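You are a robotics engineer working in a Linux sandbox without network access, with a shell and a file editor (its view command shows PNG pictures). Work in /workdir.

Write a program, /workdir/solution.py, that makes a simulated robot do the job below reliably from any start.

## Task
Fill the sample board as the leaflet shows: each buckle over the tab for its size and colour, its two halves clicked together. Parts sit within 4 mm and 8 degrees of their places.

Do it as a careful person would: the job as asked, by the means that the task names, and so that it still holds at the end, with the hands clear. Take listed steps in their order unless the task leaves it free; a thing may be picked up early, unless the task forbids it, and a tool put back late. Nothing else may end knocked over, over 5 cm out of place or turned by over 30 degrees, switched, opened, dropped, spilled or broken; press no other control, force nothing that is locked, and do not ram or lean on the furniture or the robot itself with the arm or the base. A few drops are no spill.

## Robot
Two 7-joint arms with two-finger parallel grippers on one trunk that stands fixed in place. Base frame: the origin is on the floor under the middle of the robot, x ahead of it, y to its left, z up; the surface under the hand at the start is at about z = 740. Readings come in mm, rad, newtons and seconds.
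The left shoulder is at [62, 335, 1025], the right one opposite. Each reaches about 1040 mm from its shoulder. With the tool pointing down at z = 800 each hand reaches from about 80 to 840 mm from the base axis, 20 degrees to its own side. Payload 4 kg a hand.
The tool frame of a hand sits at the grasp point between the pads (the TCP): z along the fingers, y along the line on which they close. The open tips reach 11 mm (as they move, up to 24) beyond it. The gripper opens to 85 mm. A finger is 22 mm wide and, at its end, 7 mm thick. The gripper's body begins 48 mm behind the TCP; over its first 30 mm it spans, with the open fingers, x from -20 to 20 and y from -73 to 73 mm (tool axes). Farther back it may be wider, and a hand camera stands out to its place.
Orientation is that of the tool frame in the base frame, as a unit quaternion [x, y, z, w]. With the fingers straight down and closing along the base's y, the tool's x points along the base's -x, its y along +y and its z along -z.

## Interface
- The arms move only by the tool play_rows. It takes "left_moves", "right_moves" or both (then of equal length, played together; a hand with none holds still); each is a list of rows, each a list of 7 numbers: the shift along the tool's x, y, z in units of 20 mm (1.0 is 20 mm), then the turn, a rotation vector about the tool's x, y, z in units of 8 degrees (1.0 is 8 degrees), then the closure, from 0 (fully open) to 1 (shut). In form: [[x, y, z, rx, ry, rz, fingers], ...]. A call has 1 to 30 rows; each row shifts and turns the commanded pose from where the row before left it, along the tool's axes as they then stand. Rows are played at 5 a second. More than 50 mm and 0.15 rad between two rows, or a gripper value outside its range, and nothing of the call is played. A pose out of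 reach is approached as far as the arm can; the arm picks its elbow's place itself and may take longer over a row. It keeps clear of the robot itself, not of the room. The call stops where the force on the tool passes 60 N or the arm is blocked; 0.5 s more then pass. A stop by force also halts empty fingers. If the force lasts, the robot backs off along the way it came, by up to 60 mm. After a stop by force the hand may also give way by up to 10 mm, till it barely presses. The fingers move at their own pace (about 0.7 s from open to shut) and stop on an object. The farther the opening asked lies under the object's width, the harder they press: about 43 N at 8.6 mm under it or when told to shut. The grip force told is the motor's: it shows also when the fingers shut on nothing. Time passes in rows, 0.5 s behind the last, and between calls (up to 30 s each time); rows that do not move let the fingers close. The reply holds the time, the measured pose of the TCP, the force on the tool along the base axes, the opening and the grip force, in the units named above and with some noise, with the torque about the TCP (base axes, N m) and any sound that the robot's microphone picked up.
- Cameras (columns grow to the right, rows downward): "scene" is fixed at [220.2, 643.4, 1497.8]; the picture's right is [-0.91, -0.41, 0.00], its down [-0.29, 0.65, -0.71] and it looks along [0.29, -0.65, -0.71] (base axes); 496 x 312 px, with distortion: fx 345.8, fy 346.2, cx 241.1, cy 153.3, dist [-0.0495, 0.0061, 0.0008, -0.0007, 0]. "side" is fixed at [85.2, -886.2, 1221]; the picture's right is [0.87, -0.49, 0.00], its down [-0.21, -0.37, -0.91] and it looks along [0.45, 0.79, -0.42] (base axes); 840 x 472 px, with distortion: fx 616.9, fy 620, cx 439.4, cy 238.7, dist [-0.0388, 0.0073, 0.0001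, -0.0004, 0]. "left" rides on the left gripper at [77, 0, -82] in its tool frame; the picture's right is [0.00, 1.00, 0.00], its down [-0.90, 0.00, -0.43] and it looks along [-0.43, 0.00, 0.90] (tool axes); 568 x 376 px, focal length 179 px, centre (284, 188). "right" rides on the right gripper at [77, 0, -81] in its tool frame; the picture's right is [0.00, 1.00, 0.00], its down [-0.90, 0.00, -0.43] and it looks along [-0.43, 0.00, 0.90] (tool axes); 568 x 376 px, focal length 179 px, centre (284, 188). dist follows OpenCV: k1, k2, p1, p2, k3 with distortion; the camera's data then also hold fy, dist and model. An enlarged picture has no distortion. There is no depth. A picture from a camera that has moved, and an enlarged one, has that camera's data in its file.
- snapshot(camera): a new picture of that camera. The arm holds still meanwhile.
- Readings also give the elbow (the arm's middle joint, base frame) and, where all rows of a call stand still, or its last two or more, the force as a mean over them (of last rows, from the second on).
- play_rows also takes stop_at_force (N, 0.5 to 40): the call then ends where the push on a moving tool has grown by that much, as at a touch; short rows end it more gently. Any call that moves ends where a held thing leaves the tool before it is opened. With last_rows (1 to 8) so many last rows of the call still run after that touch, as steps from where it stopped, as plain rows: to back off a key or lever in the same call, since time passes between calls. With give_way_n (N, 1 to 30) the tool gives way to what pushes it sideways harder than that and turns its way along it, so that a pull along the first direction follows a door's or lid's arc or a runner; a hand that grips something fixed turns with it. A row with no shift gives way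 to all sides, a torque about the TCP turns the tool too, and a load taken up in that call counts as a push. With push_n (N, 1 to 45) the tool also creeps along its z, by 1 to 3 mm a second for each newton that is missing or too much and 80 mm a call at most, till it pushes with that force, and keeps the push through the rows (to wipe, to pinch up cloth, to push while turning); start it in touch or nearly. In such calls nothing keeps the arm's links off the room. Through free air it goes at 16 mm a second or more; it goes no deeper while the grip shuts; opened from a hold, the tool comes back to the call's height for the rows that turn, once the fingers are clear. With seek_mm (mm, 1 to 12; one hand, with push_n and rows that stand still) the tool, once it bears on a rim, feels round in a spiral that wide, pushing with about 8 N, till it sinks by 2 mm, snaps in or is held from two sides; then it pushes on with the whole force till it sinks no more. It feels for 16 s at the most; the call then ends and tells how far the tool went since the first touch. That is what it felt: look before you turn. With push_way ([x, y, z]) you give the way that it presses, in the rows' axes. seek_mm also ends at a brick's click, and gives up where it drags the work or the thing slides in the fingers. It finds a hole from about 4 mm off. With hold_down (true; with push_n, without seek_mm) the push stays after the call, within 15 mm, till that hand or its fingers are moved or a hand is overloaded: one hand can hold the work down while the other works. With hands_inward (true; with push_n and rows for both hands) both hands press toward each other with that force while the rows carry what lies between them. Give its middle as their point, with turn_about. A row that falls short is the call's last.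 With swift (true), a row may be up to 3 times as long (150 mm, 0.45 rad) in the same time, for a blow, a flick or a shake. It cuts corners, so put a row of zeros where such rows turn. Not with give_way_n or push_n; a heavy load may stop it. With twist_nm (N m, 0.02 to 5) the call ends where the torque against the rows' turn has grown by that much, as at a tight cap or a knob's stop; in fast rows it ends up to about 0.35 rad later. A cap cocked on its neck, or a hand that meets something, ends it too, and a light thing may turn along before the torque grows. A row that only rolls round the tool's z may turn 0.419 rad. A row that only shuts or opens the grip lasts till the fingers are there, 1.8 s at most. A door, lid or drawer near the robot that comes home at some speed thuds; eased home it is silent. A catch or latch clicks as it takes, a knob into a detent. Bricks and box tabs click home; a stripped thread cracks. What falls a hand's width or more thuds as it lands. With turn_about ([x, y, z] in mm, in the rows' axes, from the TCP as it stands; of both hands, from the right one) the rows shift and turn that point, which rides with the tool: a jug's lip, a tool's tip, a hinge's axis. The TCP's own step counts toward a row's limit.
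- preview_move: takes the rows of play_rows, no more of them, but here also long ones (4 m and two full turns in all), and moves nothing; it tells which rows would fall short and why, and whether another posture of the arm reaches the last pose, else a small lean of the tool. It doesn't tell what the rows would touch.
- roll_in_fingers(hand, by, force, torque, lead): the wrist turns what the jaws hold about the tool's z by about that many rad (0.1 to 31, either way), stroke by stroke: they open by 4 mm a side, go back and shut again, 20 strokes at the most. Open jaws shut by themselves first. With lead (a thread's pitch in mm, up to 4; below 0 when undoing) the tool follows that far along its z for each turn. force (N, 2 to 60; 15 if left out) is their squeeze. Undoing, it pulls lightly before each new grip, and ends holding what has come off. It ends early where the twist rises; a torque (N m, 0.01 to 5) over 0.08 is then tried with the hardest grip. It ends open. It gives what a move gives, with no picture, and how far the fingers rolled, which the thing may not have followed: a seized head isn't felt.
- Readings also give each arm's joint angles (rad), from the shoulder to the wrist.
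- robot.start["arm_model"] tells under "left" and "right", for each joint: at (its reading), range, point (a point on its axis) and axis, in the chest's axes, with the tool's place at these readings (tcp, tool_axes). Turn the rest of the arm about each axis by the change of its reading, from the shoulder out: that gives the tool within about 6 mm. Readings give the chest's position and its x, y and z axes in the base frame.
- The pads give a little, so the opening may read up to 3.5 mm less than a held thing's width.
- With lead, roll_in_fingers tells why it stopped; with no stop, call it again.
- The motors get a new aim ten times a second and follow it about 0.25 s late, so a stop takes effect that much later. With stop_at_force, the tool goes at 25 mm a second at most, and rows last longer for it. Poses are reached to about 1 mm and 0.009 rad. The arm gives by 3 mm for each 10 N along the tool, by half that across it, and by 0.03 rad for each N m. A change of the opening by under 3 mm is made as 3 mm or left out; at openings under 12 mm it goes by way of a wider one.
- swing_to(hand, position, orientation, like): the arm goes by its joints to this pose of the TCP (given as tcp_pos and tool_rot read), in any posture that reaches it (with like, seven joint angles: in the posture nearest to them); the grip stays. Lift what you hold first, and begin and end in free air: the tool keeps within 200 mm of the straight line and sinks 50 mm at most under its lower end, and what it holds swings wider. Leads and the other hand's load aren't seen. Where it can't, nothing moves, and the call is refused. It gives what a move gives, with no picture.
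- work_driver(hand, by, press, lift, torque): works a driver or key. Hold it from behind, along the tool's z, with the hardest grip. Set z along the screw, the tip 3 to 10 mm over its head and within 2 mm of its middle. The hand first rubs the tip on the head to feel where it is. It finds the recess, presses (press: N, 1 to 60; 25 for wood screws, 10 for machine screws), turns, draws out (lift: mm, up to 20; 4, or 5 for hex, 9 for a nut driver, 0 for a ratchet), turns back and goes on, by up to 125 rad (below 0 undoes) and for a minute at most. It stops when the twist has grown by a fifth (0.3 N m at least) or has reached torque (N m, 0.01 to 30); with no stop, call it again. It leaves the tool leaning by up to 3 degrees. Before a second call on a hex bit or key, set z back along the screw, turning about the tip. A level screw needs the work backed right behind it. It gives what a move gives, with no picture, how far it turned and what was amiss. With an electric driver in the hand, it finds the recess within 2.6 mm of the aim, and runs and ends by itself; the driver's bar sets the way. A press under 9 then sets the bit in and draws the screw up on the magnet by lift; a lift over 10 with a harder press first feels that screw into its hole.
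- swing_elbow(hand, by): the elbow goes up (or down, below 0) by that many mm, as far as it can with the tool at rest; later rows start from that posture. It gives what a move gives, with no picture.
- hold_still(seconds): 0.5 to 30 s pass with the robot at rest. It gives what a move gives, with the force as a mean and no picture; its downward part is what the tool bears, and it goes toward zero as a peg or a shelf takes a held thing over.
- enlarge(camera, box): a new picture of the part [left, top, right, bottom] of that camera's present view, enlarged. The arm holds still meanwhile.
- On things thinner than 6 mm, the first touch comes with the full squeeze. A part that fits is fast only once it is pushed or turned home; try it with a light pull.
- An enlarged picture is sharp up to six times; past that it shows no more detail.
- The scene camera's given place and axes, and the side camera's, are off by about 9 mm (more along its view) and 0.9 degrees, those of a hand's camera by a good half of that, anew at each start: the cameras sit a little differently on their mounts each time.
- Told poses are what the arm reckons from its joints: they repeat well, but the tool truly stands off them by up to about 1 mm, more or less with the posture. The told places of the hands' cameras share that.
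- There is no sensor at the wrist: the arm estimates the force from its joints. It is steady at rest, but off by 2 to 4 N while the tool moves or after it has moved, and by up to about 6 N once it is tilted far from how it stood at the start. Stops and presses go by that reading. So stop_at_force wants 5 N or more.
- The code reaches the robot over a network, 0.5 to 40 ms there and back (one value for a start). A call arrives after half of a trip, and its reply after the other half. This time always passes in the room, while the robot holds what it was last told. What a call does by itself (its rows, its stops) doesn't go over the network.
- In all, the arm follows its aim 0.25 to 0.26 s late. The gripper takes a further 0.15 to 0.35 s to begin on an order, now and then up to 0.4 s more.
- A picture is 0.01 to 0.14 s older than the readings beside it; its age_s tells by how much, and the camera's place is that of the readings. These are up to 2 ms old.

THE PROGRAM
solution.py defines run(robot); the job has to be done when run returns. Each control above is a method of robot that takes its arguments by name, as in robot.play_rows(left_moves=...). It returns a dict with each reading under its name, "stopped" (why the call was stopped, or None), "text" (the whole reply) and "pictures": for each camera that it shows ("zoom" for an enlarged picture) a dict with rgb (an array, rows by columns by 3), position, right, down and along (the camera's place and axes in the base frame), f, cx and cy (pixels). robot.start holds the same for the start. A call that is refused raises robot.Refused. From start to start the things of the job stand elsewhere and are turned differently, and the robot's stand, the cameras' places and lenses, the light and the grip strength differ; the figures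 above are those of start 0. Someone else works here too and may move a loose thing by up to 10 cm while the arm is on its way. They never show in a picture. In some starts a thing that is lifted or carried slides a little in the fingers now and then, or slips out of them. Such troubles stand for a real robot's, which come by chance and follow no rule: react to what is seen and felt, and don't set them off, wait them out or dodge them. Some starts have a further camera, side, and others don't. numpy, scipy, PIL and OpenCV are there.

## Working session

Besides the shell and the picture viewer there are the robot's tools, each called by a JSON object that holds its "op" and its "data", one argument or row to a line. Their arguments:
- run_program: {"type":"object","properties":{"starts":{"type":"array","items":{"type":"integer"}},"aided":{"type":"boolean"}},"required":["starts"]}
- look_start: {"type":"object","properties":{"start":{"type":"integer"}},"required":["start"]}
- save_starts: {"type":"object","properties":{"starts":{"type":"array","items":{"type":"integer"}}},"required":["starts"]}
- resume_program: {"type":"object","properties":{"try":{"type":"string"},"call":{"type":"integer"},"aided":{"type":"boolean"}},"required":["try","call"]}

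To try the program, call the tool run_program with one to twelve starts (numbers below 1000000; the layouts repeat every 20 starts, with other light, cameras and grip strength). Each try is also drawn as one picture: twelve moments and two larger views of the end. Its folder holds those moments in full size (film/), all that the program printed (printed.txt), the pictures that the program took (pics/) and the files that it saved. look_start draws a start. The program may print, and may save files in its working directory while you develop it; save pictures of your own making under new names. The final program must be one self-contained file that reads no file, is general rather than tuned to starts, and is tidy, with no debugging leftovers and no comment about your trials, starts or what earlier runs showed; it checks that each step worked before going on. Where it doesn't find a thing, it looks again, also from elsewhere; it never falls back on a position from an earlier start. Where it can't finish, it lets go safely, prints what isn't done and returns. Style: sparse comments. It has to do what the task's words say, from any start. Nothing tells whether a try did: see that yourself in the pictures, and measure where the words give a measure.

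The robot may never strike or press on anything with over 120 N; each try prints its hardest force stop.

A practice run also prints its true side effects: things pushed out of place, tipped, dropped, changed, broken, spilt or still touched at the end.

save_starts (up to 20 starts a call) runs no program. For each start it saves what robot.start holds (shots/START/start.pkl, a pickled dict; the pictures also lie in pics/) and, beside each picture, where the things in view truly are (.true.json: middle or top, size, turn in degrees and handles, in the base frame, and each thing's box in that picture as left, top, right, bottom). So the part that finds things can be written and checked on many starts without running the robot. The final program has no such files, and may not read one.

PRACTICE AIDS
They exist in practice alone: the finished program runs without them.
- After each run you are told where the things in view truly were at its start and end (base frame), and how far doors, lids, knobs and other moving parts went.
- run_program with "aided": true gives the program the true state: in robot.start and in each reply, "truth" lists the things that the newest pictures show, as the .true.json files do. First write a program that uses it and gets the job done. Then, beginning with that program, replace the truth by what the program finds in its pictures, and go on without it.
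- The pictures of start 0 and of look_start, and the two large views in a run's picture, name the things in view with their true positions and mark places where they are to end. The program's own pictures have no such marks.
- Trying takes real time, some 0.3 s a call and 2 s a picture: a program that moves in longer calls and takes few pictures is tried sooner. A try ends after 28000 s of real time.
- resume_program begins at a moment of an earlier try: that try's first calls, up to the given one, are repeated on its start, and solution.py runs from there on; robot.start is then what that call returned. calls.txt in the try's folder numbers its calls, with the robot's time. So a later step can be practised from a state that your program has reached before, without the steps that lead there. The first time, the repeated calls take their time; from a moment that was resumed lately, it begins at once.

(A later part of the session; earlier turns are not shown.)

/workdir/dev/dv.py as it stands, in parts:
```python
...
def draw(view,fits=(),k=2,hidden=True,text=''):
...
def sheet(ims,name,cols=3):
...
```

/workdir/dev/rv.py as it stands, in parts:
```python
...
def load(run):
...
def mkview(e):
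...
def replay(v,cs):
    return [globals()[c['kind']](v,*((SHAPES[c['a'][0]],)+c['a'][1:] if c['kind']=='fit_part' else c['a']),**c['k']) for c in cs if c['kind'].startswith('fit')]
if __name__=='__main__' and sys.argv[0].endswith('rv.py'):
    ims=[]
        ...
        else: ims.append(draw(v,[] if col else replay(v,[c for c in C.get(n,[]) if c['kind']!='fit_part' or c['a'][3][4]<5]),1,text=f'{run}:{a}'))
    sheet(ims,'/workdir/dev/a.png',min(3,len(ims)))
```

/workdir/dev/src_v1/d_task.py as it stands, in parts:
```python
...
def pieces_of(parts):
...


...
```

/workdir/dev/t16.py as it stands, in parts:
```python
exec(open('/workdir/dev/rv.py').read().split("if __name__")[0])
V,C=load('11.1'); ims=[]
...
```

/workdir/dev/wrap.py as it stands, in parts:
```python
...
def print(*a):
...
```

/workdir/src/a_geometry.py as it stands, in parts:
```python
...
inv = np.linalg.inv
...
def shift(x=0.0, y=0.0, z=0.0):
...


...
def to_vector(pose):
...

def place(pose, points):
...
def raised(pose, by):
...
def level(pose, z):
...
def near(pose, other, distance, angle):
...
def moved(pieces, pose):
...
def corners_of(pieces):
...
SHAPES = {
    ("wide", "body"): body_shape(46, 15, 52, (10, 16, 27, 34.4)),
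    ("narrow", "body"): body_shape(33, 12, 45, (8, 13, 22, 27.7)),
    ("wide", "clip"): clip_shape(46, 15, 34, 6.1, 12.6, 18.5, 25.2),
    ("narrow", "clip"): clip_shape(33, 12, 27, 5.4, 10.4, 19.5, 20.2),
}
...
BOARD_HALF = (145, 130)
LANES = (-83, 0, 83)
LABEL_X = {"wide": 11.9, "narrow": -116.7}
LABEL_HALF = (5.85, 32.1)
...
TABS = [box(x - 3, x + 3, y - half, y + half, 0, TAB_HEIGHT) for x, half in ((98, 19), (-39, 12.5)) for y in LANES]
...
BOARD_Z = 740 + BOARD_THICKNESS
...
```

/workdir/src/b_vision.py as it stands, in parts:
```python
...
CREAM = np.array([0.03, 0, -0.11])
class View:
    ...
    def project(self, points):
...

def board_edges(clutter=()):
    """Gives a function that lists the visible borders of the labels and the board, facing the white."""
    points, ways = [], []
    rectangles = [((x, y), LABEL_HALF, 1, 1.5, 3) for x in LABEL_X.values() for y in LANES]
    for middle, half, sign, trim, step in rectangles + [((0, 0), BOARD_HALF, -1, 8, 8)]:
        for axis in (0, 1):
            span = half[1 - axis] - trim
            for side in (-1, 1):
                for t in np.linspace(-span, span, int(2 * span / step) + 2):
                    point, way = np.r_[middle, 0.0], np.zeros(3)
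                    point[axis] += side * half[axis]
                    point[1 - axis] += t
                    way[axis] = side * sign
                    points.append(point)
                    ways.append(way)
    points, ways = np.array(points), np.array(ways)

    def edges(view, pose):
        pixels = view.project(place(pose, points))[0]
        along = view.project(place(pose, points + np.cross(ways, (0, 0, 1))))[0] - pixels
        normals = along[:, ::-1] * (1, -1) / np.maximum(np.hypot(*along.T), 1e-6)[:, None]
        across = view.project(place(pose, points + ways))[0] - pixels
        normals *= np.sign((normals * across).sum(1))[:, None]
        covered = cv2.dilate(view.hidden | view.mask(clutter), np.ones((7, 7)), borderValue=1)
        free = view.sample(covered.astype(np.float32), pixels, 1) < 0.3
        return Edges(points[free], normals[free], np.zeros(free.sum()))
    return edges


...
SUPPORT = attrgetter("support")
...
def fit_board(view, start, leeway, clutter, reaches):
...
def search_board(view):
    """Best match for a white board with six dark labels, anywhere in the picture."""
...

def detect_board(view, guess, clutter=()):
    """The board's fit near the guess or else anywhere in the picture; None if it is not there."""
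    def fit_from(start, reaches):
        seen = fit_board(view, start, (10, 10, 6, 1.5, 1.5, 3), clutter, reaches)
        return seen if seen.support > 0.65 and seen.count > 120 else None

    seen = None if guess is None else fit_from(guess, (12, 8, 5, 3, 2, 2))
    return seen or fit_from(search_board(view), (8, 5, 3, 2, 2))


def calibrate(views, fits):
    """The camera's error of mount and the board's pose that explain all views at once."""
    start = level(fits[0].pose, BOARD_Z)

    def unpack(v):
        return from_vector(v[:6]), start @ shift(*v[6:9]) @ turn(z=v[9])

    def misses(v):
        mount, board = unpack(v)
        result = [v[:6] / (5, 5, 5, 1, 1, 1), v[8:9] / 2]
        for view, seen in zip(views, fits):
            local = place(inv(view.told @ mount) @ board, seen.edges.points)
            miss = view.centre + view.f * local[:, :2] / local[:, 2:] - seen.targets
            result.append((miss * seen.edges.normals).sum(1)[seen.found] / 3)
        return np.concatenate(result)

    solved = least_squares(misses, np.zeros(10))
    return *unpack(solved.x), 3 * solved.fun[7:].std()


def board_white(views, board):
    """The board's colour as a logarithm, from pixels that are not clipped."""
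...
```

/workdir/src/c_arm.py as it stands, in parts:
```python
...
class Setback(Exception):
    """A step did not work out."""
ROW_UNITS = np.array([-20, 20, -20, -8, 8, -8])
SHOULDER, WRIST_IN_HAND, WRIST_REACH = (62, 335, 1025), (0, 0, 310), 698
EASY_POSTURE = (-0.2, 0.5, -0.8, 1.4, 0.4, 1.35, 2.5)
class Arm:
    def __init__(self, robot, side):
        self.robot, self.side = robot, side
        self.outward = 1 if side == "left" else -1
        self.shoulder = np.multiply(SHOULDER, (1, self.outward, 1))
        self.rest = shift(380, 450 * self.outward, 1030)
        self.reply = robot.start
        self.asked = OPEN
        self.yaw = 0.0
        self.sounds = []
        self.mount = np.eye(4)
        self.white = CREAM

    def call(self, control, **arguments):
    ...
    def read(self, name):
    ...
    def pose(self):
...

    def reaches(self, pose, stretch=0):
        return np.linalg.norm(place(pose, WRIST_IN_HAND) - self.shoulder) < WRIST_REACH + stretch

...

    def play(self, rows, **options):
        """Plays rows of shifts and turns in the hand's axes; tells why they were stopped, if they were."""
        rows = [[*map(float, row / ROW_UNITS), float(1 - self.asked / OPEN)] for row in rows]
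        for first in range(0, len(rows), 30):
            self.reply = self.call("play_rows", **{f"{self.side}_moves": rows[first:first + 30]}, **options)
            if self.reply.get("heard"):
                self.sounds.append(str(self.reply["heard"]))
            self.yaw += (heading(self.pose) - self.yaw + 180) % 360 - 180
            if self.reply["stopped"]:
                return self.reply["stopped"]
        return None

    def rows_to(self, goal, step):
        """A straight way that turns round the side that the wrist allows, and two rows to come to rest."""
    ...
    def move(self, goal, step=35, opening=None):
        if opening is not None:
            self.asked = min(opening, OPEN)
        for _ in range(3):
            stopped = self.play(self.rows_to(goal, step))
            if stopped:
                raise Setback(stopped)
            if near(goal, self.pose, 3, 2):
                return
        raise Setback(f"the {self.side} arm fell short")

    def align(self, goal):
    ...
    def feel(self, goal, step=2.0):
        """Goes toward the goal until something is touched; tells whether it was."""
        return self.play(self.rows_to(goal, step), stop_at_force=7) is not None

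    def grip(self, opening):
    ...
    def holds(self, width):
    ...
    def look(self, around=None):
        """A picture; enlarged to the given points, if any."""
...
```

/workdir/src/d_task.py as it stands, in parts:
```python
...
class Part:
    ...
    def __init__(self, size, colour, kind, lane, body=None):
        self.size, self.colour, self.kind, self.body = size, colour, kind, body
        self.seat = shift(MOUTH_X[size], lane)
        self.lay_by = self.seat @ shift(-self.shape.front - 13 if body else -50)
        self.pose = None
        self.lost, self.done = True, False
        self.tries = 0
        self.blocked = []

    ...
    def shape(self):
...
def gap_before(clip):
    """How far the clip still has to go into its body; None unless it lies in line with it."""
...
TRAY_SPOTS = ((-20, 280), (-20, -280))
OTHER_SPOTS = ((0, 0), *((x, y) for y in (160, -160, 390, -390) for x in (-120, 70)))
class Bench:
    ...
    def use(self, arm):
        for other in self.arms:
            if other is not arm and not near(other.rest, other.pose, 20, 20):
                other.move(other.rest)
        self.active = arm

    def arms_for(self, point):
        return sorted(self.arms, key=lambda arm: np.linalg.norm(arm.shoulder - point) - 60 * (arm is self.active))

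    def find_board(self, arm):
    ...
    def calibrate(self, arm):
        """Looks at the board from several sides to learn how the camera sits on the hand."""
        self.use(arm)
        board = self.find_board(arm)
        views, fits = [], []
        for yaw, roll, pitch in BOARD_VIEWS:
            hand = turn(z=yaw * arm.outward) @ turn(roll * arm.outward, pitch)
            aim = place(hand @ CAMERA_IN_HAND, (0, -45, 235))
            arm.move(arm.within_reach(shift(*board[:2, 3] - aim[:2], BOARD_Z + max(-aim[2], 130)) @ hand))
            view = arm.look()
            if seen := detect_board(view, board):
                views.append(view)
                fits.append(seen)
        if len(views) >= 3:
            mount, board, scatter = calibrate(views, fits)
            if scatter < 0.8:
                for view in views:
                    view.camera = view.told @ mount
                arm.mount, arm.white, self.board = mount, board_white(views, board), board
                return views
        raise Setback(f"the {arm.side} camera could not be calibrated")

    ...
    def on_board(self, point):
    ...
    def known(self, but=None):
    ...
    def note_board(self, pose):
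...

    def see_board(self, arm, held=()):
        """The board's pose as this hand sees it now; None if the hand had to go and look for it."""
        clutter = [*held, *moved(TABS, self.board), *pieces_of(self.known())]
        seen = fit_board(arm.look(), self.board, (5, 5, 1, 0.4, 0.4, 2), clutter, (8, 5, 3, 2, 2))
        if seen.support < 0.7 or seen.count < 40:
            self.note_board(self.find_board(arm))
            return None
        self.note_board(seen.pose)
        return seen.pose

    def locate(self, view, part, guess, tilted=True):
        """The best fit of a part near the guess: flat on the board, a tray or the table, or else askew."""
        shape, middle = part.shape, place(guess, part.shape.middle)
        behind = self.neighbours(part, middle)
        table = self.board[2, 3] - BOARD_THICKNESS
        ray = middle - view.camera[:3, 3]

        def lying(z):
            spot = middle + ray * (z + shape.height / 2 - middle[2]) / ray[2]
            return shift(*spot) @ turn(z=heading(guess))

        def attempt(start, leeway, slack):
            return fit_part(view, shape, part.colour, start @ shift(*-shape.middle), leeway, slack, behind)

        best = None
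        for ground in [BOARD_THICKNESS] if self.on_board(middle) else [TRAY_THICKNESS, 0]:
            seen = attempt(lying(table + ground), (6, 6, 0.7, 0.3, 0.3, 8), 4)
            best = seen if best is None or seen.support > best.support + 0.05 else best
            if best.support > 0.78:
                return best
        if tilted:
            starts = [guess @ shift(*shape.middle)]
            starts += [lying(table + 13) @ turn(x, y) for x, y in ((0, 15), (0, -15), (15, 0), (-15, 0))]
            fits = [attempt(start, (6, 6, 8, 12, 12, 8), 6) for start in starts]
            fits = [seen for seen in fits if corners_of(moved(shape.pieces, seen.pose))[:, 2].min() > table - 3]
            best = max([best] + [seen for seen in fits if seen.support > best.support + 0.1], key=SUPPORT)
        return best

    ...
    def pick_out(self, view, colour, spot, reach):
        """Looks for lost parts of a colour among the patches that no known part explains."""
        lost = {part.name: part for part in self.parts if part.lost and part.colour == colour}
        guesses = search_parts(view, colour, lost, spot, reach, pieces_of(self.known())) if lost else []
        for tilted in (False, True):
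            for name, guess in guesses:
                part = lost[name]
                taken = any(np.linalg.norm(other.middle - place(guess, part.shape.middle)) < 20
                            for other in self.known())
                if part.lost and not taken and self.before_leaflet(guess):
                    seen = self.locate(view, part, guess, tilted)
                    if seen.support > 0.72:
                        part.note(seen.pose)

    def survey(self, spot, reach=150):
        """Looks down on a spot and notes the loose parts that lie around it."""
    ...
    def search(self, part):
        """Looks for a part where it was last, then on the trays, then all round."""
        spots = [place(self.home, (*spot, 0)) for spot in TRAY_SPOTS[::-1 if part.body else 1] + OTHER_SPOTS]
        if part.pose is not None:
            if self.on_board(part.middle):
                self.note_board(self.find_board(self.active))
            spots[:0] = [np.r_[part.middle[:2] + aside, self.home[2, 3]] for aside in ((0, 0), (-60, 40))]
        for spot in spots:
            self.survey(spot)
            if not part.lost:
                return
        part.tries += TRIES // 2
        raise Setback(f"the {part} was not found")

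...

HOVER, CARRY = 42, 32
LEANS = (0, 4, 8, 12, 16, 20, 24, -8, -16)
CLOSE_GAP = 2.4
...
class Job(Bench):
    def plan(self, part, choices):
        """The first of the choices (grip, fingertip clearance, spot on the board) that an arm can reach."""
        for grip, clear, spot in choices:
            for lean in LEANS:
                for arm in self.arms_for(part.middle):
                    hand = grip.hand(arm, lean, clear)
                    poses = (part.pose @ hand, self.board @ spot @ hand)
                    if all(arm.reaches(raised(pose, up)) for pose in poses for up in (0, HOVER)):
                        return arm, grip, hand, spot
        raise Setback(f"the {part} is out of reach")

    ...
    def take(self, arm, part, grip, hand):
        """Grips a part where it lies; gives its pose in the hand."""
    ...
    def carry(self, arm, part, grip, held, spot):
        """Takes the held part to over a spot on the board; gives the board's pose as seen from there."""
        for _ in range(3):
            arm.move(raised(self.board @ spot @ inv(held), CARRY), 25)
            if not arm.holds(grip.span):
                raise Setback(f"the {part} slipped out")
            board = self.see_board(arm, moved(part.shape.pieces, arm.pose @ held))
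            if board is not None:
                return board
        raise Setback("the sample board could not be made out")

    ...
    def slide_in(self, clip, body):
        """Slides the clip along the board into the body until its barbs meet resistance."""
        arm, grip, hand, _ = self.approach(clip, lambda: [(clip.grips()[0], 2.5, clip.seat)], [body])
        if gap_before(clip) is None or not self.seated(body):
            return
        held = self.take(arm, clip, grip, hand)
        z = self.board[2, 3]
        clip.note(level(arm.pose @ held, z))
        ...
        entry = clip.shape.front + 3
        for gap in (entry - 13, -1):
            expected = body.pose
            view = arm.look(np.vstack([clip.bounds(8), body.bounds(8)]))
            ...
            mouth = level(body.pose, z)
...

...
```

```bash
cd /workdir && awk '/>> bring narrow teal clip/{p=1} />> into_lay_by narrow/{p=0} p' runs/012_start5/trace.txt | cut -c1-170 | grep -v "fit_part \(red\|black\)\|parts \(red\|black\)" | sed -n 1,50p; grep "search_parts teal" runs/012_start5/trace.txt | head -2 | cut -c1-300; echo; awk '/>> bring wide black body/{p=1} />> bring wide teal clip/{p=0} p' runs/012_start1/trace.txt | cut -c1-150 | sed -n 1,22p; grep CAL runs/012_start1/trace.txt
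```

```text
>> bring narrow teal clip t=482 call 319
>> search narrow teal clip t=482 call 319
>> survey t=482 call 319
    #77 search_parts teal narrow clip (319 -130 0)
    #77 fit_part teal 318.6 -130.3 747.7 0.0 0.0 1.8 | d -0.6 -0.1 -0.0 0.0 0.0 1.8 | s 0.64 n 115
    #77 fit_part teal 317.1 -127.5 739.9 0.0 -0.0 0.2 | d -1.4 0.1 0.1 0.0 -0.0 0.2 | s 0.60 n 108
    #77 fit_part teal 318.6 -130.3 747.7 0.0 0.0 1.8 | d -0.6 -0.1 -0.0 0.0 0.0 1.8 | s 0.64 n 115
    #77 fit_part teal 317.1 -127.5 739.9 0.0 -0.0 0.2 | d -1.4 0.1 0.1 0.0 -0.0 0.2 | s 0.60 n 108
    #77 fit_part teal 317.6 -127.6 741.7 4.4 -4.2 -0.4 | d -1.7 3.3 -8.0 4.4 -4.2 -0.4 | s 0.68 n 121
    #77 fit_part teal 317.2 -128.1 745.8 4.2 8.5 -0.5 | d 1.0 3.7 -6.9 4.2 -6.5 0.1 | s 0.64 n 116
    #77 fit_part teal 319.4 -130.7 749.4 1.4 -8.0 -0.3 | d -2.7 1.2 -3.2 1.4 7.0 -0.5 | s 0.66 n 118
    #77 fit_part teal 317.5 -126.7 740.6 8.7 -4.7 -1.3 | d -2.2 0.2 -12.8 -6.3 -4.9 -0.7 | s 0.67 n 118
    #77 fit_part teal 319.0 -132.3 750.5 -13.6 3.1 2.4 | d -0.7 1.7 -2.1 1.4 2.8 2.8 | s 0.60 n 92
>> survey t=487 call 322
    #78 search_parts teal 
>> survey t=493 call 325
    #79 search_parts teal 
>> survey t=496 call 327
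    #80 search_parts teal 
>> survey t=498 call 329
    #81 search_parts teal 
>> survey t=501 call 331
    #82 search_parts teal narrow clip (319 -132 0)
    #82 fit_part teal 319.5 -132.0 747.8 0.0 0.0 -0.1 | d -0.4 0.5 0.1 0.0 0.0 -0.1 | s 0.84 n 112
    plan right (-14, True, 33, 8) tilt 0 layby
    #83 fit_part teal 319.3 -131.1 749.0 -0.0 -0.1 0.2 | d -0.2 0.9 1.2 -0.0 -0.1 0.3 | s 0.81 n 154
    r align off -0.6 -0.4 0.4 0.1 -0.2 -0.2
    r feel False off -0.5 -0.3 -0.8 -0.3 0.3 0.2 F [0.8, -0.7, -1.2]
    r grip 23 -> 33.1 N 30.6 z 773.8 F [0.7, -0.5, -1.5]
    #84 fit_part teal 319.2 -131.9 749.8 -0.3 0.1 0.6 | d 0.7 -0.4 0.5 -0.3 0.2 0.5 | s 0.76 n 102
    #84 fit_part teal 319.2 -131.9 749.8 -0.3 0.1 0.7 | d 0.7 -0.3 0.5 -0.2 0.2 0.5 | s 0.75 n 100
    #84 fit_part teal 319.1 -131.9 749.8 -0.2 0.1 0.7 | d 0.0 -0.4 4.3 -0.3 -14.7 0.6 | s 0.72 n 97
    #84 fit_part teal 319.2 -131.9 749.8 -0.4 0.1 0.6 | d 0.3 -0.4 -3.3 -0.2 15.3 0.5 | s 0.73 n 100
    r centre_on 1.3 -0.1 -24.3 0.1 -0.1 0.3
    #15 search_parts teal wide body (338 262 0) ; narrow body (432 429 0) ; narrow clip (448 429 -180) ; narrow clip (460 429 0) ; narrow body (354 282 -89) ; narrow body (354 239 89) ; wide clip (370 262 -180) ; narrow clip (360 263 170) ; narrow clip (366 258 -19) ; wide body (476 435 -160) ; wide
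    #31 search_parts teal wide clip (422 -212 0) ; narrow clip (319 -130 0) ; narrow clip (423 -219 0) ; narrow clip (408 -208 89) ; wide clip (314 -115 89) ; wide clip (314 -145 -89)

>> bring wide black body t=140 call 79
    plan left (41, True, 46, 8) tilt 0 seat
    #29 fit_part black 578.7 408.4 747.4 -0.0 0.2 2.7 | d 0.3 -0.1 -1.6 -0.0 0.2 -0.1 | s 0.91 n 172
    l align off -0.3 0.1 -0.1 -0.1 0.2 0.0
    l feel False off 0.6 0.1 0.4 -0.1 0.2 0.0 F [-0.8, -1.4, 2.3]
    l grip 36 -> 46.0 N 26.7 z 772.1 F [-0.7, -1.1, 2.1]
    #30 fit_part black 579.0 409.1 747.5 -0.1 0.0 2.6 | d 0.1 0.0 0.5 -0.1 -0.2 -0.1 | s 1.00 n 147
    l centre_on -0.4 -0.0 -24.1 0.0 -0.4 -0.1
    #31 fit_board 564.9 120.5 749.9 0.1 0.1 0.0 | d 0.3 -0.1 -1.2 0.1 0.1 -0.0 | s 1.00 n 185
    #32 fit_part black 618.4 205.1 777.7 0.7 2.8 0.1 | d -1.2 0.9 -4.6 0.6 2.9 0.3 | s 0.62 n 95
    #32 fit_part black 621.6 204.4 766.6 0.6 -11.7 0.0 | d 2.0 0.1 -15.7 0.6 -11.6 0.2 | s 1.00 n 158
    l centre_on 0.8 0.2 -31.5 0.6 -12.0 0.1
>> into_lay_by wide black body t=154 call 90
    #33 fit_board 565.0 120.3 749.7 0.1 0.1 0.0 | d 0.1 -0.2 -1.3 0.1 0.1 -0.0 | s 1.00 n 176
    #34 fit_part black 568.7 205.5 777.8 0.2 2.7 -0.3 | d -1.2 0.8 -4.7 0.2 2.8 -0.1 | s 0.50 n 77
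    #34 fit_part black 571.9 204.7 766.8 0.6 -11.7 0.0 | d 2.0 -0.0 -15.6 0.5 -11.6 0.2 | s 0.94 n 147
    l centre_on 0.8 0.1 -31.5 0.5 -12.0 0.1
    l align off 0.2 -0.0 -0.1 -0.2 0.1 -0.2
    l feel True off 1.5 0.3 8.8 -0.2 -0.1 -0.1 F [-0.2, -0.3, 1.9]
    l grip 62 -> 62.3 N 0.0 z 781.2 F [-0.4, -0.9, 0.9]
>> bring wide black body t=167 call 100
    plan left (41, True, 46, 8) tilt 0 seat
  CAL mount -2.5 1.7 0.9 0.3 0.4 -0.0 board 565.0 120.6 749.6 0.0 0.0 0.1 scatter 0.18 6
  CAL mount 1.2 -2.1 6.5 -0.0 0.1 -0.4 board 565.5 120.2 751.0 0.0 0.0 0.0 scatter 0.31 5
```

```bash
cd /workdir && cat > dev/zv.py <<'EOF'
# zoomed overlays: python dev/zv.py RUN.START:N[.k] ...
exec(open('/workdir/dev/rv.py').read().split("if __name__")[0])
ims=[]
for a in sys.argv[1:]:
    if ':' in a: run,a=a.split(':'); V,C=load(run)
    n,k=(list(map(int,a.split('.')))+[0])[:2]; v=mkview(V[n]); c=[c for c in C[n] if c['kind']=='fit_part'][k]; f=replay(v,[c])[0]
    px=v.project(corners_of(moved(SHAPES[c['a'][0]].pieces,f.pose)))[0]; m=(px.min(0)+px.max(0))/2; r=(px.max(0)-px.min(0)).max()*.65; K=max(1,int(round(200/r)))
    im=draw(v,[f],K); im=cv2.getRectSubPix(im,(int(2*r*K),)*2,tuple(((m+.5)*K).tolist())); im=cv2.resize(im,(400,400),interpolation=cv2.INTER_AREA)
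    ims.append(cv2.putText(im,'%s:%s s%.2f'%(run,a,f.support),(4,18),0,.55,(255,255,0),2))
sheet(ims,'/workdir/dev/a.png',min(4,len(ims)))
EOF
python dev/zv.py 12.5:77 82 83 84 12.3:20 26 27 12.16:99
```

```text
(no output)
```

View /workdir/dev/a.png

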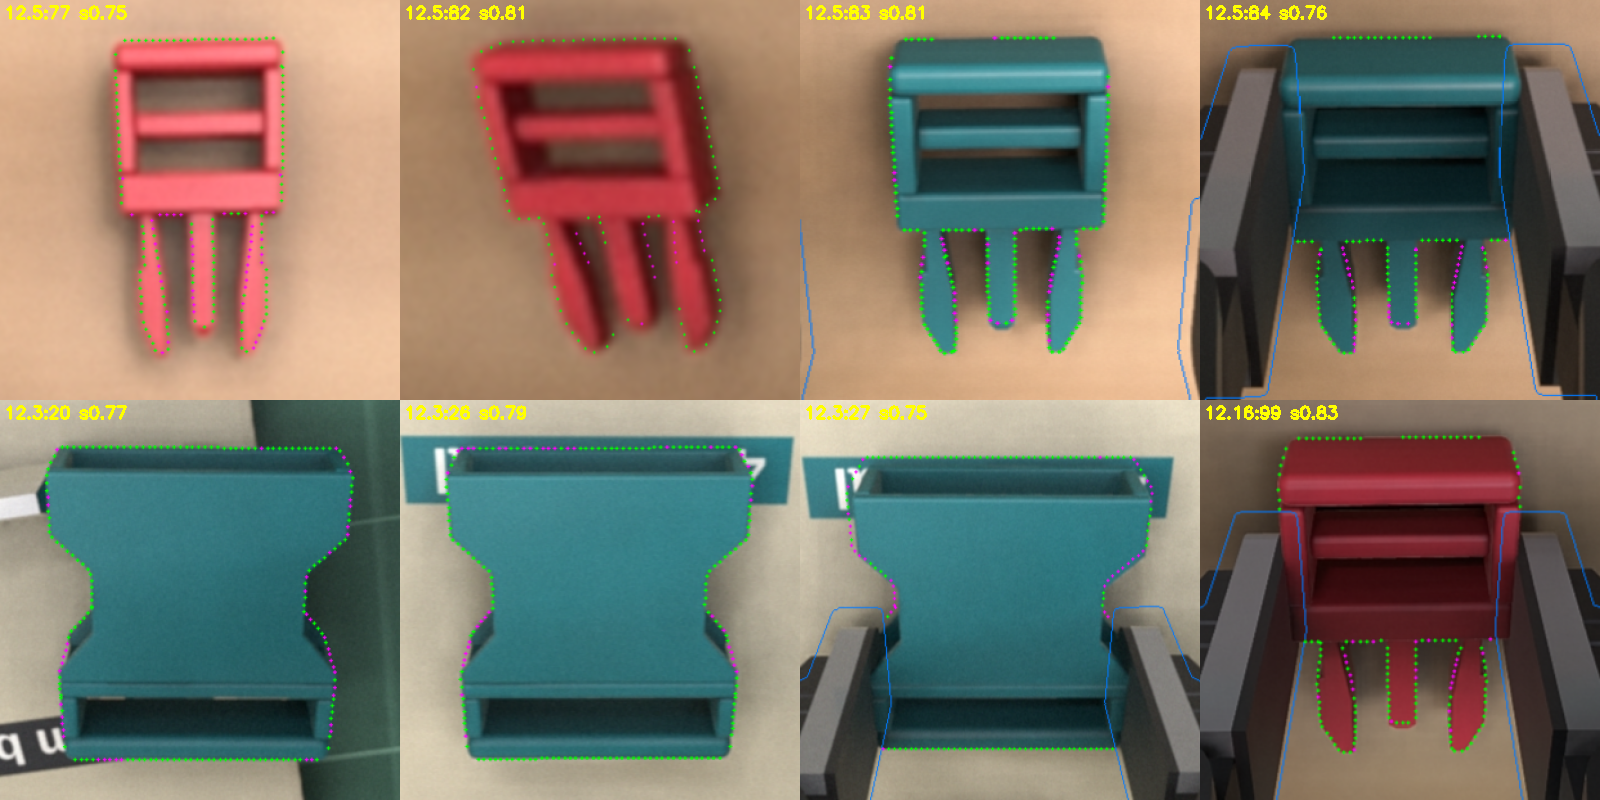

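```bash
cd /workdir && python - <<'EOF'
p='src/b_vision.py'; s=open(p).read()
old=s[s.index('def board_edges'):s.index('    points, ways = np.array(points), np.array(ways)')]
s=s.replace(old,'''def board_edges(clutter):
    """Gives a function that lists the visible borders of the labels and the board, facing the white."""
    points, ways = [], []
    rectangles = [((x, y), LABEL_HALF, 1, 1.5, 14) for x in LABEL_X.values() for y in LANES]
    for middle, half, sign, trim, count in rectangles + [((0, 0), BOARD_HALF, -1, 8, 34)]:
        for axis in (0, 1):
            span = half[1 - axis] - trim
            for side in (-1, 1):
                for t in np.linspace(-span, span, count):
                    point, way = np.r_[middle, 0.0], np.zeros(3)
                    point[axis] += side * half[axis]
                    point[1 - axis] += t
                    way[axis] = side * sign
                    points.append(point)
                    ways.append(way)
''')
open(p,'w').write(s)
EOF
cat > dev/t17.py <<'EOF'
exec(open('/workdir/dev/rv.py').read().split("if __name__")[0])
rng=np.random.default_rng(0)
for run in ('12.1','12.5','12.3'):
    V,C=load(run); G=[];B=[]
    for n,cs in C.items():
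        for c in cs:
            if c['kind']!='fit_board': continue
            v=mkview(V[n]); f=fit_board(v,*c['a'],**c['k'])
            G.append((n,V[n]['side'][0],c['r'][1],f.support,f.count,to_vector(inv(c['r'][0])@f.pose)))
            if len(c['a'][2])>0:
                for d in ((0,15),(0,40),(0,83),(12,0),(30,0)):
                    g=fit_board(v,f.pose@shift(*d),*c['a'][1:],**c['k'])
                    if not near(f.pose,g.pose,2,1): B.append((g.support,n,d))
    print(run,'good',np.percentile([g[3] for g in G],[0,10,50]),'count',min(g[4] for g in G),'delta',np.std([g[5] for g in G if g[2]>.6],0),'bad',[(round(float(b[0]),2),)+b[1:] for b in sorted(B)[-4:]])
    print([(g[0],g[1],round(float(g[2]),2),round(float(g[3]),2)) for g in G if g[3]<.85])
EOF
python dev/t17.py
```

```text
12.1 good [0.07 0.6  0.8 ] count 34 delta [0.15 0.28 0.14 0.1  0.06 0.15] bad [(0.61, 21, (0, 40)), (0.63, 26, (0, 83)), (0.71, 83, (0, 83)), (0.84, 21, (0, 83))]
[(1, 'r', 0.08, 0.07), (2, 'r', 0.17, 0.11), (3, 'r', 0.1, 0.11), (11, 'r', 0.74, 0.72), (12, 'r', 0.75, 0.76), (13, 'r', 0.79, 0.81), (14, 'r', 0.76, 0.76), (15, 'r', 0.63, 0.6), (15, 'r', 0.23, 0.28), (16, 'r', 0.7, 0.67), (17, 'r', 0.78, 0.8), (43, 'r', 0.76, 0.84), (53, 'r', 0.72, 0.79), (98, 'r', 0.69, 0.67), (99, 'r', 0.76, 0.75), (100, 'r', 0.6, 0.72), (101, 'r', 0.72, 0.71), (102, 'r', 0.77, 0.81), (112, 'r', 0.63, 0.6), (113, 'r', 0.76, 0.73), (114, 'r', 0.75, 0.63), (124, 'r', 0.6, 0.65), (125, 'r', 0.75, 0.74), (126, 'r', 0.71, 0.72)]
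12.5 good [0.87 0.91 0.98] count 182 delta [0.05 0.08 0.05 0.04 0.03 0.02] bad [(0.63, 18, (0, 40)), (0.67, 34, (0, 83)), (0.76, 64, (0, 83)), (0.84, 18, (0, 83))]
[]
12.3 good [0.89 0.94 0.98] count 189 delta [0.03 0.07 0.07 0.02 0.03 0.02] bad [(0.7, 108, (0, 15)), (0.76, 22, (0, 83)), (0.78, 118, (0, 15)), (0.82, 28, (0, 83))]
[]
```

```bash
cd /workdir && python - <<'EOF'
def sub(s,a,b):
    assert s.count(a)==1,(a,s.count(a)); return s.replace(a,b)
def cut(s,a,b,new):
    i=s.index(a); j=s.index(b,i); return s[:i]+new+s[j:]
p='src/b_vision.py'; s=open(p).read()
s=cut(s,'def detect_board','def calibrate','''def detect_board(view, guess):
    """The board's fit near the guess or else anywhere in the picture; None if it is not there."""
    leeway, reaches = (10, 10, 6, 1.5, 1.5, 3), (12, 8, 5, 3, 2, 2)
    fits = [] if guess is None else [fit_board(view, guess, leeway, (), reaches)]
    if not fits or fits[0].support < 0.8:
        fits.append(fit_board(view, search_board(view), leeway, (), reaches[1:]))
    seen = max(fits, key=SUPPORT)
    return seen if seen.support > 0.62 and seen.count > 140 else None


''')
open(p,'w').write(s)

p='src/c_arm.py'; s=open(p).read()
s=sub(s,"SHOULDER, WRIST_IN_HAND, WRIST_REACH = (62, 335, 1025), (0, 0, 310), 698","SHOULDER, WRIST_IN_HAND = (62, 335, 1025), (0, 0, 310)\nFOLDED, STRETCHED, ACROSS = 248, 698, 230")
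s=sub(s,'''        self.mount = np.eye(4)
        self.white = CREAM
''','''        self.unreached = []
        self.mount, self.white, self.clarity, self.board_z = np.eye(4), CREAM, 1.0, BOARD_Z
''')
s=cut(s,'    def reaches','    def play','''    def extension(self, pose):
        return np.linalg.norm(place(pose, WRIST_IN_HAND) - self.shoulder)

    def reaches(self, pose, stretch=0):
        return (FOLDED - stretch < self.extension(pose) < STRETCHED + stretch and self.outward * pose[1, 3] > -ACROSS
                and not any(near(pose, other, 20, 5) for other in self.unreached))

    def within_reach(self, pose):
        """The pose, drawn level toward the shoulder as far as needed."""
        while self.extension(pose) > STRETCHED:
            way = (self.shoulder - place(pose, WRIST_IN_HAND))[:2]
            pose = shift(*5 * way / np.linalg.norm(way)) @ pose
        return pose

    def shortfall(self, goal):
        self.unreached = [goal, *self.unreached[:5]]
        return Setback(f"the {self.side} arm fell short")

''')
s=sub(s,'''                return
        raise Setback(f"the {self.side} arm fell short")''','''                return
        raise self.shortfall(goal)''')
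s=sub(s,'''        return self.play(self.rows_to(goal, step), stop_at_force=7) is not None
''','''        touched = self.play(self.rows_to(goal, step), stop_at_force=7) is not None
        if not touched and not near(goal, self.pose, 5.5, 4):
            raise self.shortfall(goal)
        return touched
''')
open(p,'w').write(s)

p='src/d_task.py'; s=open(p).read()
s=sub(s,"if body else -50)","if body else -57)")
s=sub(s,'''        self.active = arm

''','''        self.active = arm
        if self.board is not None:
            self.board = level(self.board, arm.board_z)

''')
s=sub(s,'''                arm.mount, arm.white, self.board = mount, board_white(views, board), board
''','''                arm.mount, arm.white, arm.board_z = mount, board_white(views, board), board[2, 3]
                arm.clarity = np.median([seen.support for seen in fits])
                self.board = board
''')
s=cut(s,'    def see_board','    def locate','')
s=sub(s,'''                    if seen.support > 0.72:
''','''                    if seen.support > (0.7 if tilted else 0.62):
''')
s=cut(s,'''        spots = [place(self.home, (*spot, 0)) for spot in TRAY''','''            self.survey(spot)''','''        trays = TRAY_SPOTS[::-1] if part.body else TRAY_SPOTS
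        own, *others = (place(self.home, (*spot, 0)) for spot in trays + OTHER_SPOTS)
        likely = [own] if part.pose is None else [np.r_[part.middle[:2], own[2]], own]
        if part.pose is not None and self.on_board(part.middle):
            self.note_board(self.find_board(self.active))
        for spot in likely + [spot + (80, 40, 0) for spot in likely] + others:
''')
s=sub(s,"HOVER, CARRY = 42, 32","HOVER, CARRY = 42, 45")
s=sub(s,"for up in (0, HOVER))","for up in (0, CARRY))")
s=sub(s,"LEANS = (0, 4, 8, 12, 16, 20, 24, -8, -16)","LEANS = (0, 4, -4, 8, -8, 12, -12, 16, 20, 24)")
s=cut(s,'''        for _ in range(3):
            arm.move(raised(self.board @ spot @ inv(held), CARRY), 25)''','''        raise Setback("the sample board could not be made out")''','''        for enough in (0.88, 0.65, 0.65):
            arm.move(raised(self.board @ spot @ inv(held), CARRY), 25)
            if not arm.holds(grip.span):
                raise Setback(f"the {part} slipped out")
            clutter = moved(part.shape.pieces, arm.pose @ held) + moved(TABS, self.board) + pieces_of(self.known())
            seen = fit_board(arm.look(), self.board, (5, 5, 1, 0.4, 0.4, 2), clutter, (8, 5, 3, 2, 2))
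            if seen.support > enough * arm.clarity and seen.count > 50:
                self.note_board(seen.pose)
                return seen.pose
            self.note_board(self.find_board(arm))
''')
s=sub(s,'''        for gap in (entry - 13, -1):
''','''        for gap in (entry - 13, 0.2 if gap_before(clip) or entry > entry - 13 else -1):
''')
s=sub(s,'''        for gap in (entry - 13, 0.2 if gap_before(clip) or entry > entry - 13 else -1):
''','''        for gap in (entry - 13, -1 if begun else 0.2):
''')
s=sub(s,'''        held = self.take(arm, clip, grip, hand)
        z =''','''        begun = gap_before(clip) < 10
        held = self.take(arm, clip, grip, hand)
        z =''')
open(p,'w').write(s)
EOF
dev/mk.sh; cat > dev/sm.py <<'EOF'
# summary of runs: python dev/sm.py 13
import sys,glob,re
for d in sorted(glob.glob('/workdir/runs/%03d_start*'%int(sys.argv[1]))):
    L=open(d+'/trace.txt').read().splitlines(); o=[]; B=[]
    for l in L:
        w=l.split()
        if l.startswith('>>'):
            n=[x for x in w[2:5] if '=' not in x and x!='call' and not x.isdigit() and x!='None']
            o.append({'bring':'B','into_lay_by':'l','slide_in':'s','pinch':'p','search':'?','survey':'v','find_board':'f','withdraw':'!','inspect':'I','calibrate':'C'}[w[1]]+(''.join(x[0] for x in n[:2])+n[2][0] if w[1]=='bring' else ''))
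        if 'CAL' in l: B.append([float(x) for x in (w[9],w[10],w[14])])
        if 'fit_board' in l: last=[float(x) for x in (w[2],w[3],w[7])]
    print(d.split('start')[1],''.join(' '+x if x[0] in 'BI' else x for x in o),'| drift',[round(a-(b+c)/2,1) for a,b,c in zip(last,B[0],B[-1])],'snaps',sum('snap' in l for l in L),[l[:60] for l in L if 'HEARD' in l and 'snap' not in l])
EOF
python dev/sm.py 12
```

```text
0 CfCf Bwtb?v Bwrb Bwbb Bwtc?vlsp Bwrclsp Bwbclsp Bntb Bnrb Bnbb Bntclsp Bnrclsp Bnbclsp If | drift [1.7, 0.4, -0.1] snaps 6 []
1 CfCfCf Bwtb?v Bwrb Bwbbl Bwbb Bwtc?vlsp Bwrclsp Bwbc?vvvvvvvvvvlsp Bntb Bnrb Bnbb Bntclffsp Bnrclfsp Bnbclfsp If | drift [-0.5, 0.5, -0.1] snaps 6 []
13 CfCf Bwtb?v Bwrb Bwbb Bwtc?vlsp Bwrclsp Bwbclsp Bntb Bnrb Bnbb Bntclsp Bnrclsp Bnbclsp If | drift [0.7, 0.6, 0.2] snaps 6 []
16 CfCf Bwtb?v Bwrb Bwbb Bwtc?vlsp Bwrclsp Bwbclsp Bntb! Bntb?v Bnrb Bnbb Bntc! Bntc?vlsp Bnrc! Bnrc?v! Bnrc?v! Bnrc?v! Bnrc?v! Bnrc?v! Bnrc?v! Bnrc?vlsp Bnbclsp If | drift [0.6, -0.3, 0.1] snaps 6 []
3 CfCf Bwtb?v! Bwtb?fvl Bwtb Bwrb Bwbb Bwtc?vlsp Bwrclsp Bwbclsp Bntb Bnrb?v Bnbb?v Bntc?vvvvvvlsp Bnrclsp Bnbclsp If | drift [0.3, 0.2, 0.0] snaps 6 []
5 CfCf Bwtb?v Bwrb Bwbb Bwtc?vlsp Bwrclsp Bwbclsp Bntb Bnrb Bnbb Bntc?vvvvvvlsp Bnrclsp Bnbclsp If | drift [0.4, -0.4, 0.1] snaps 6 []
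```

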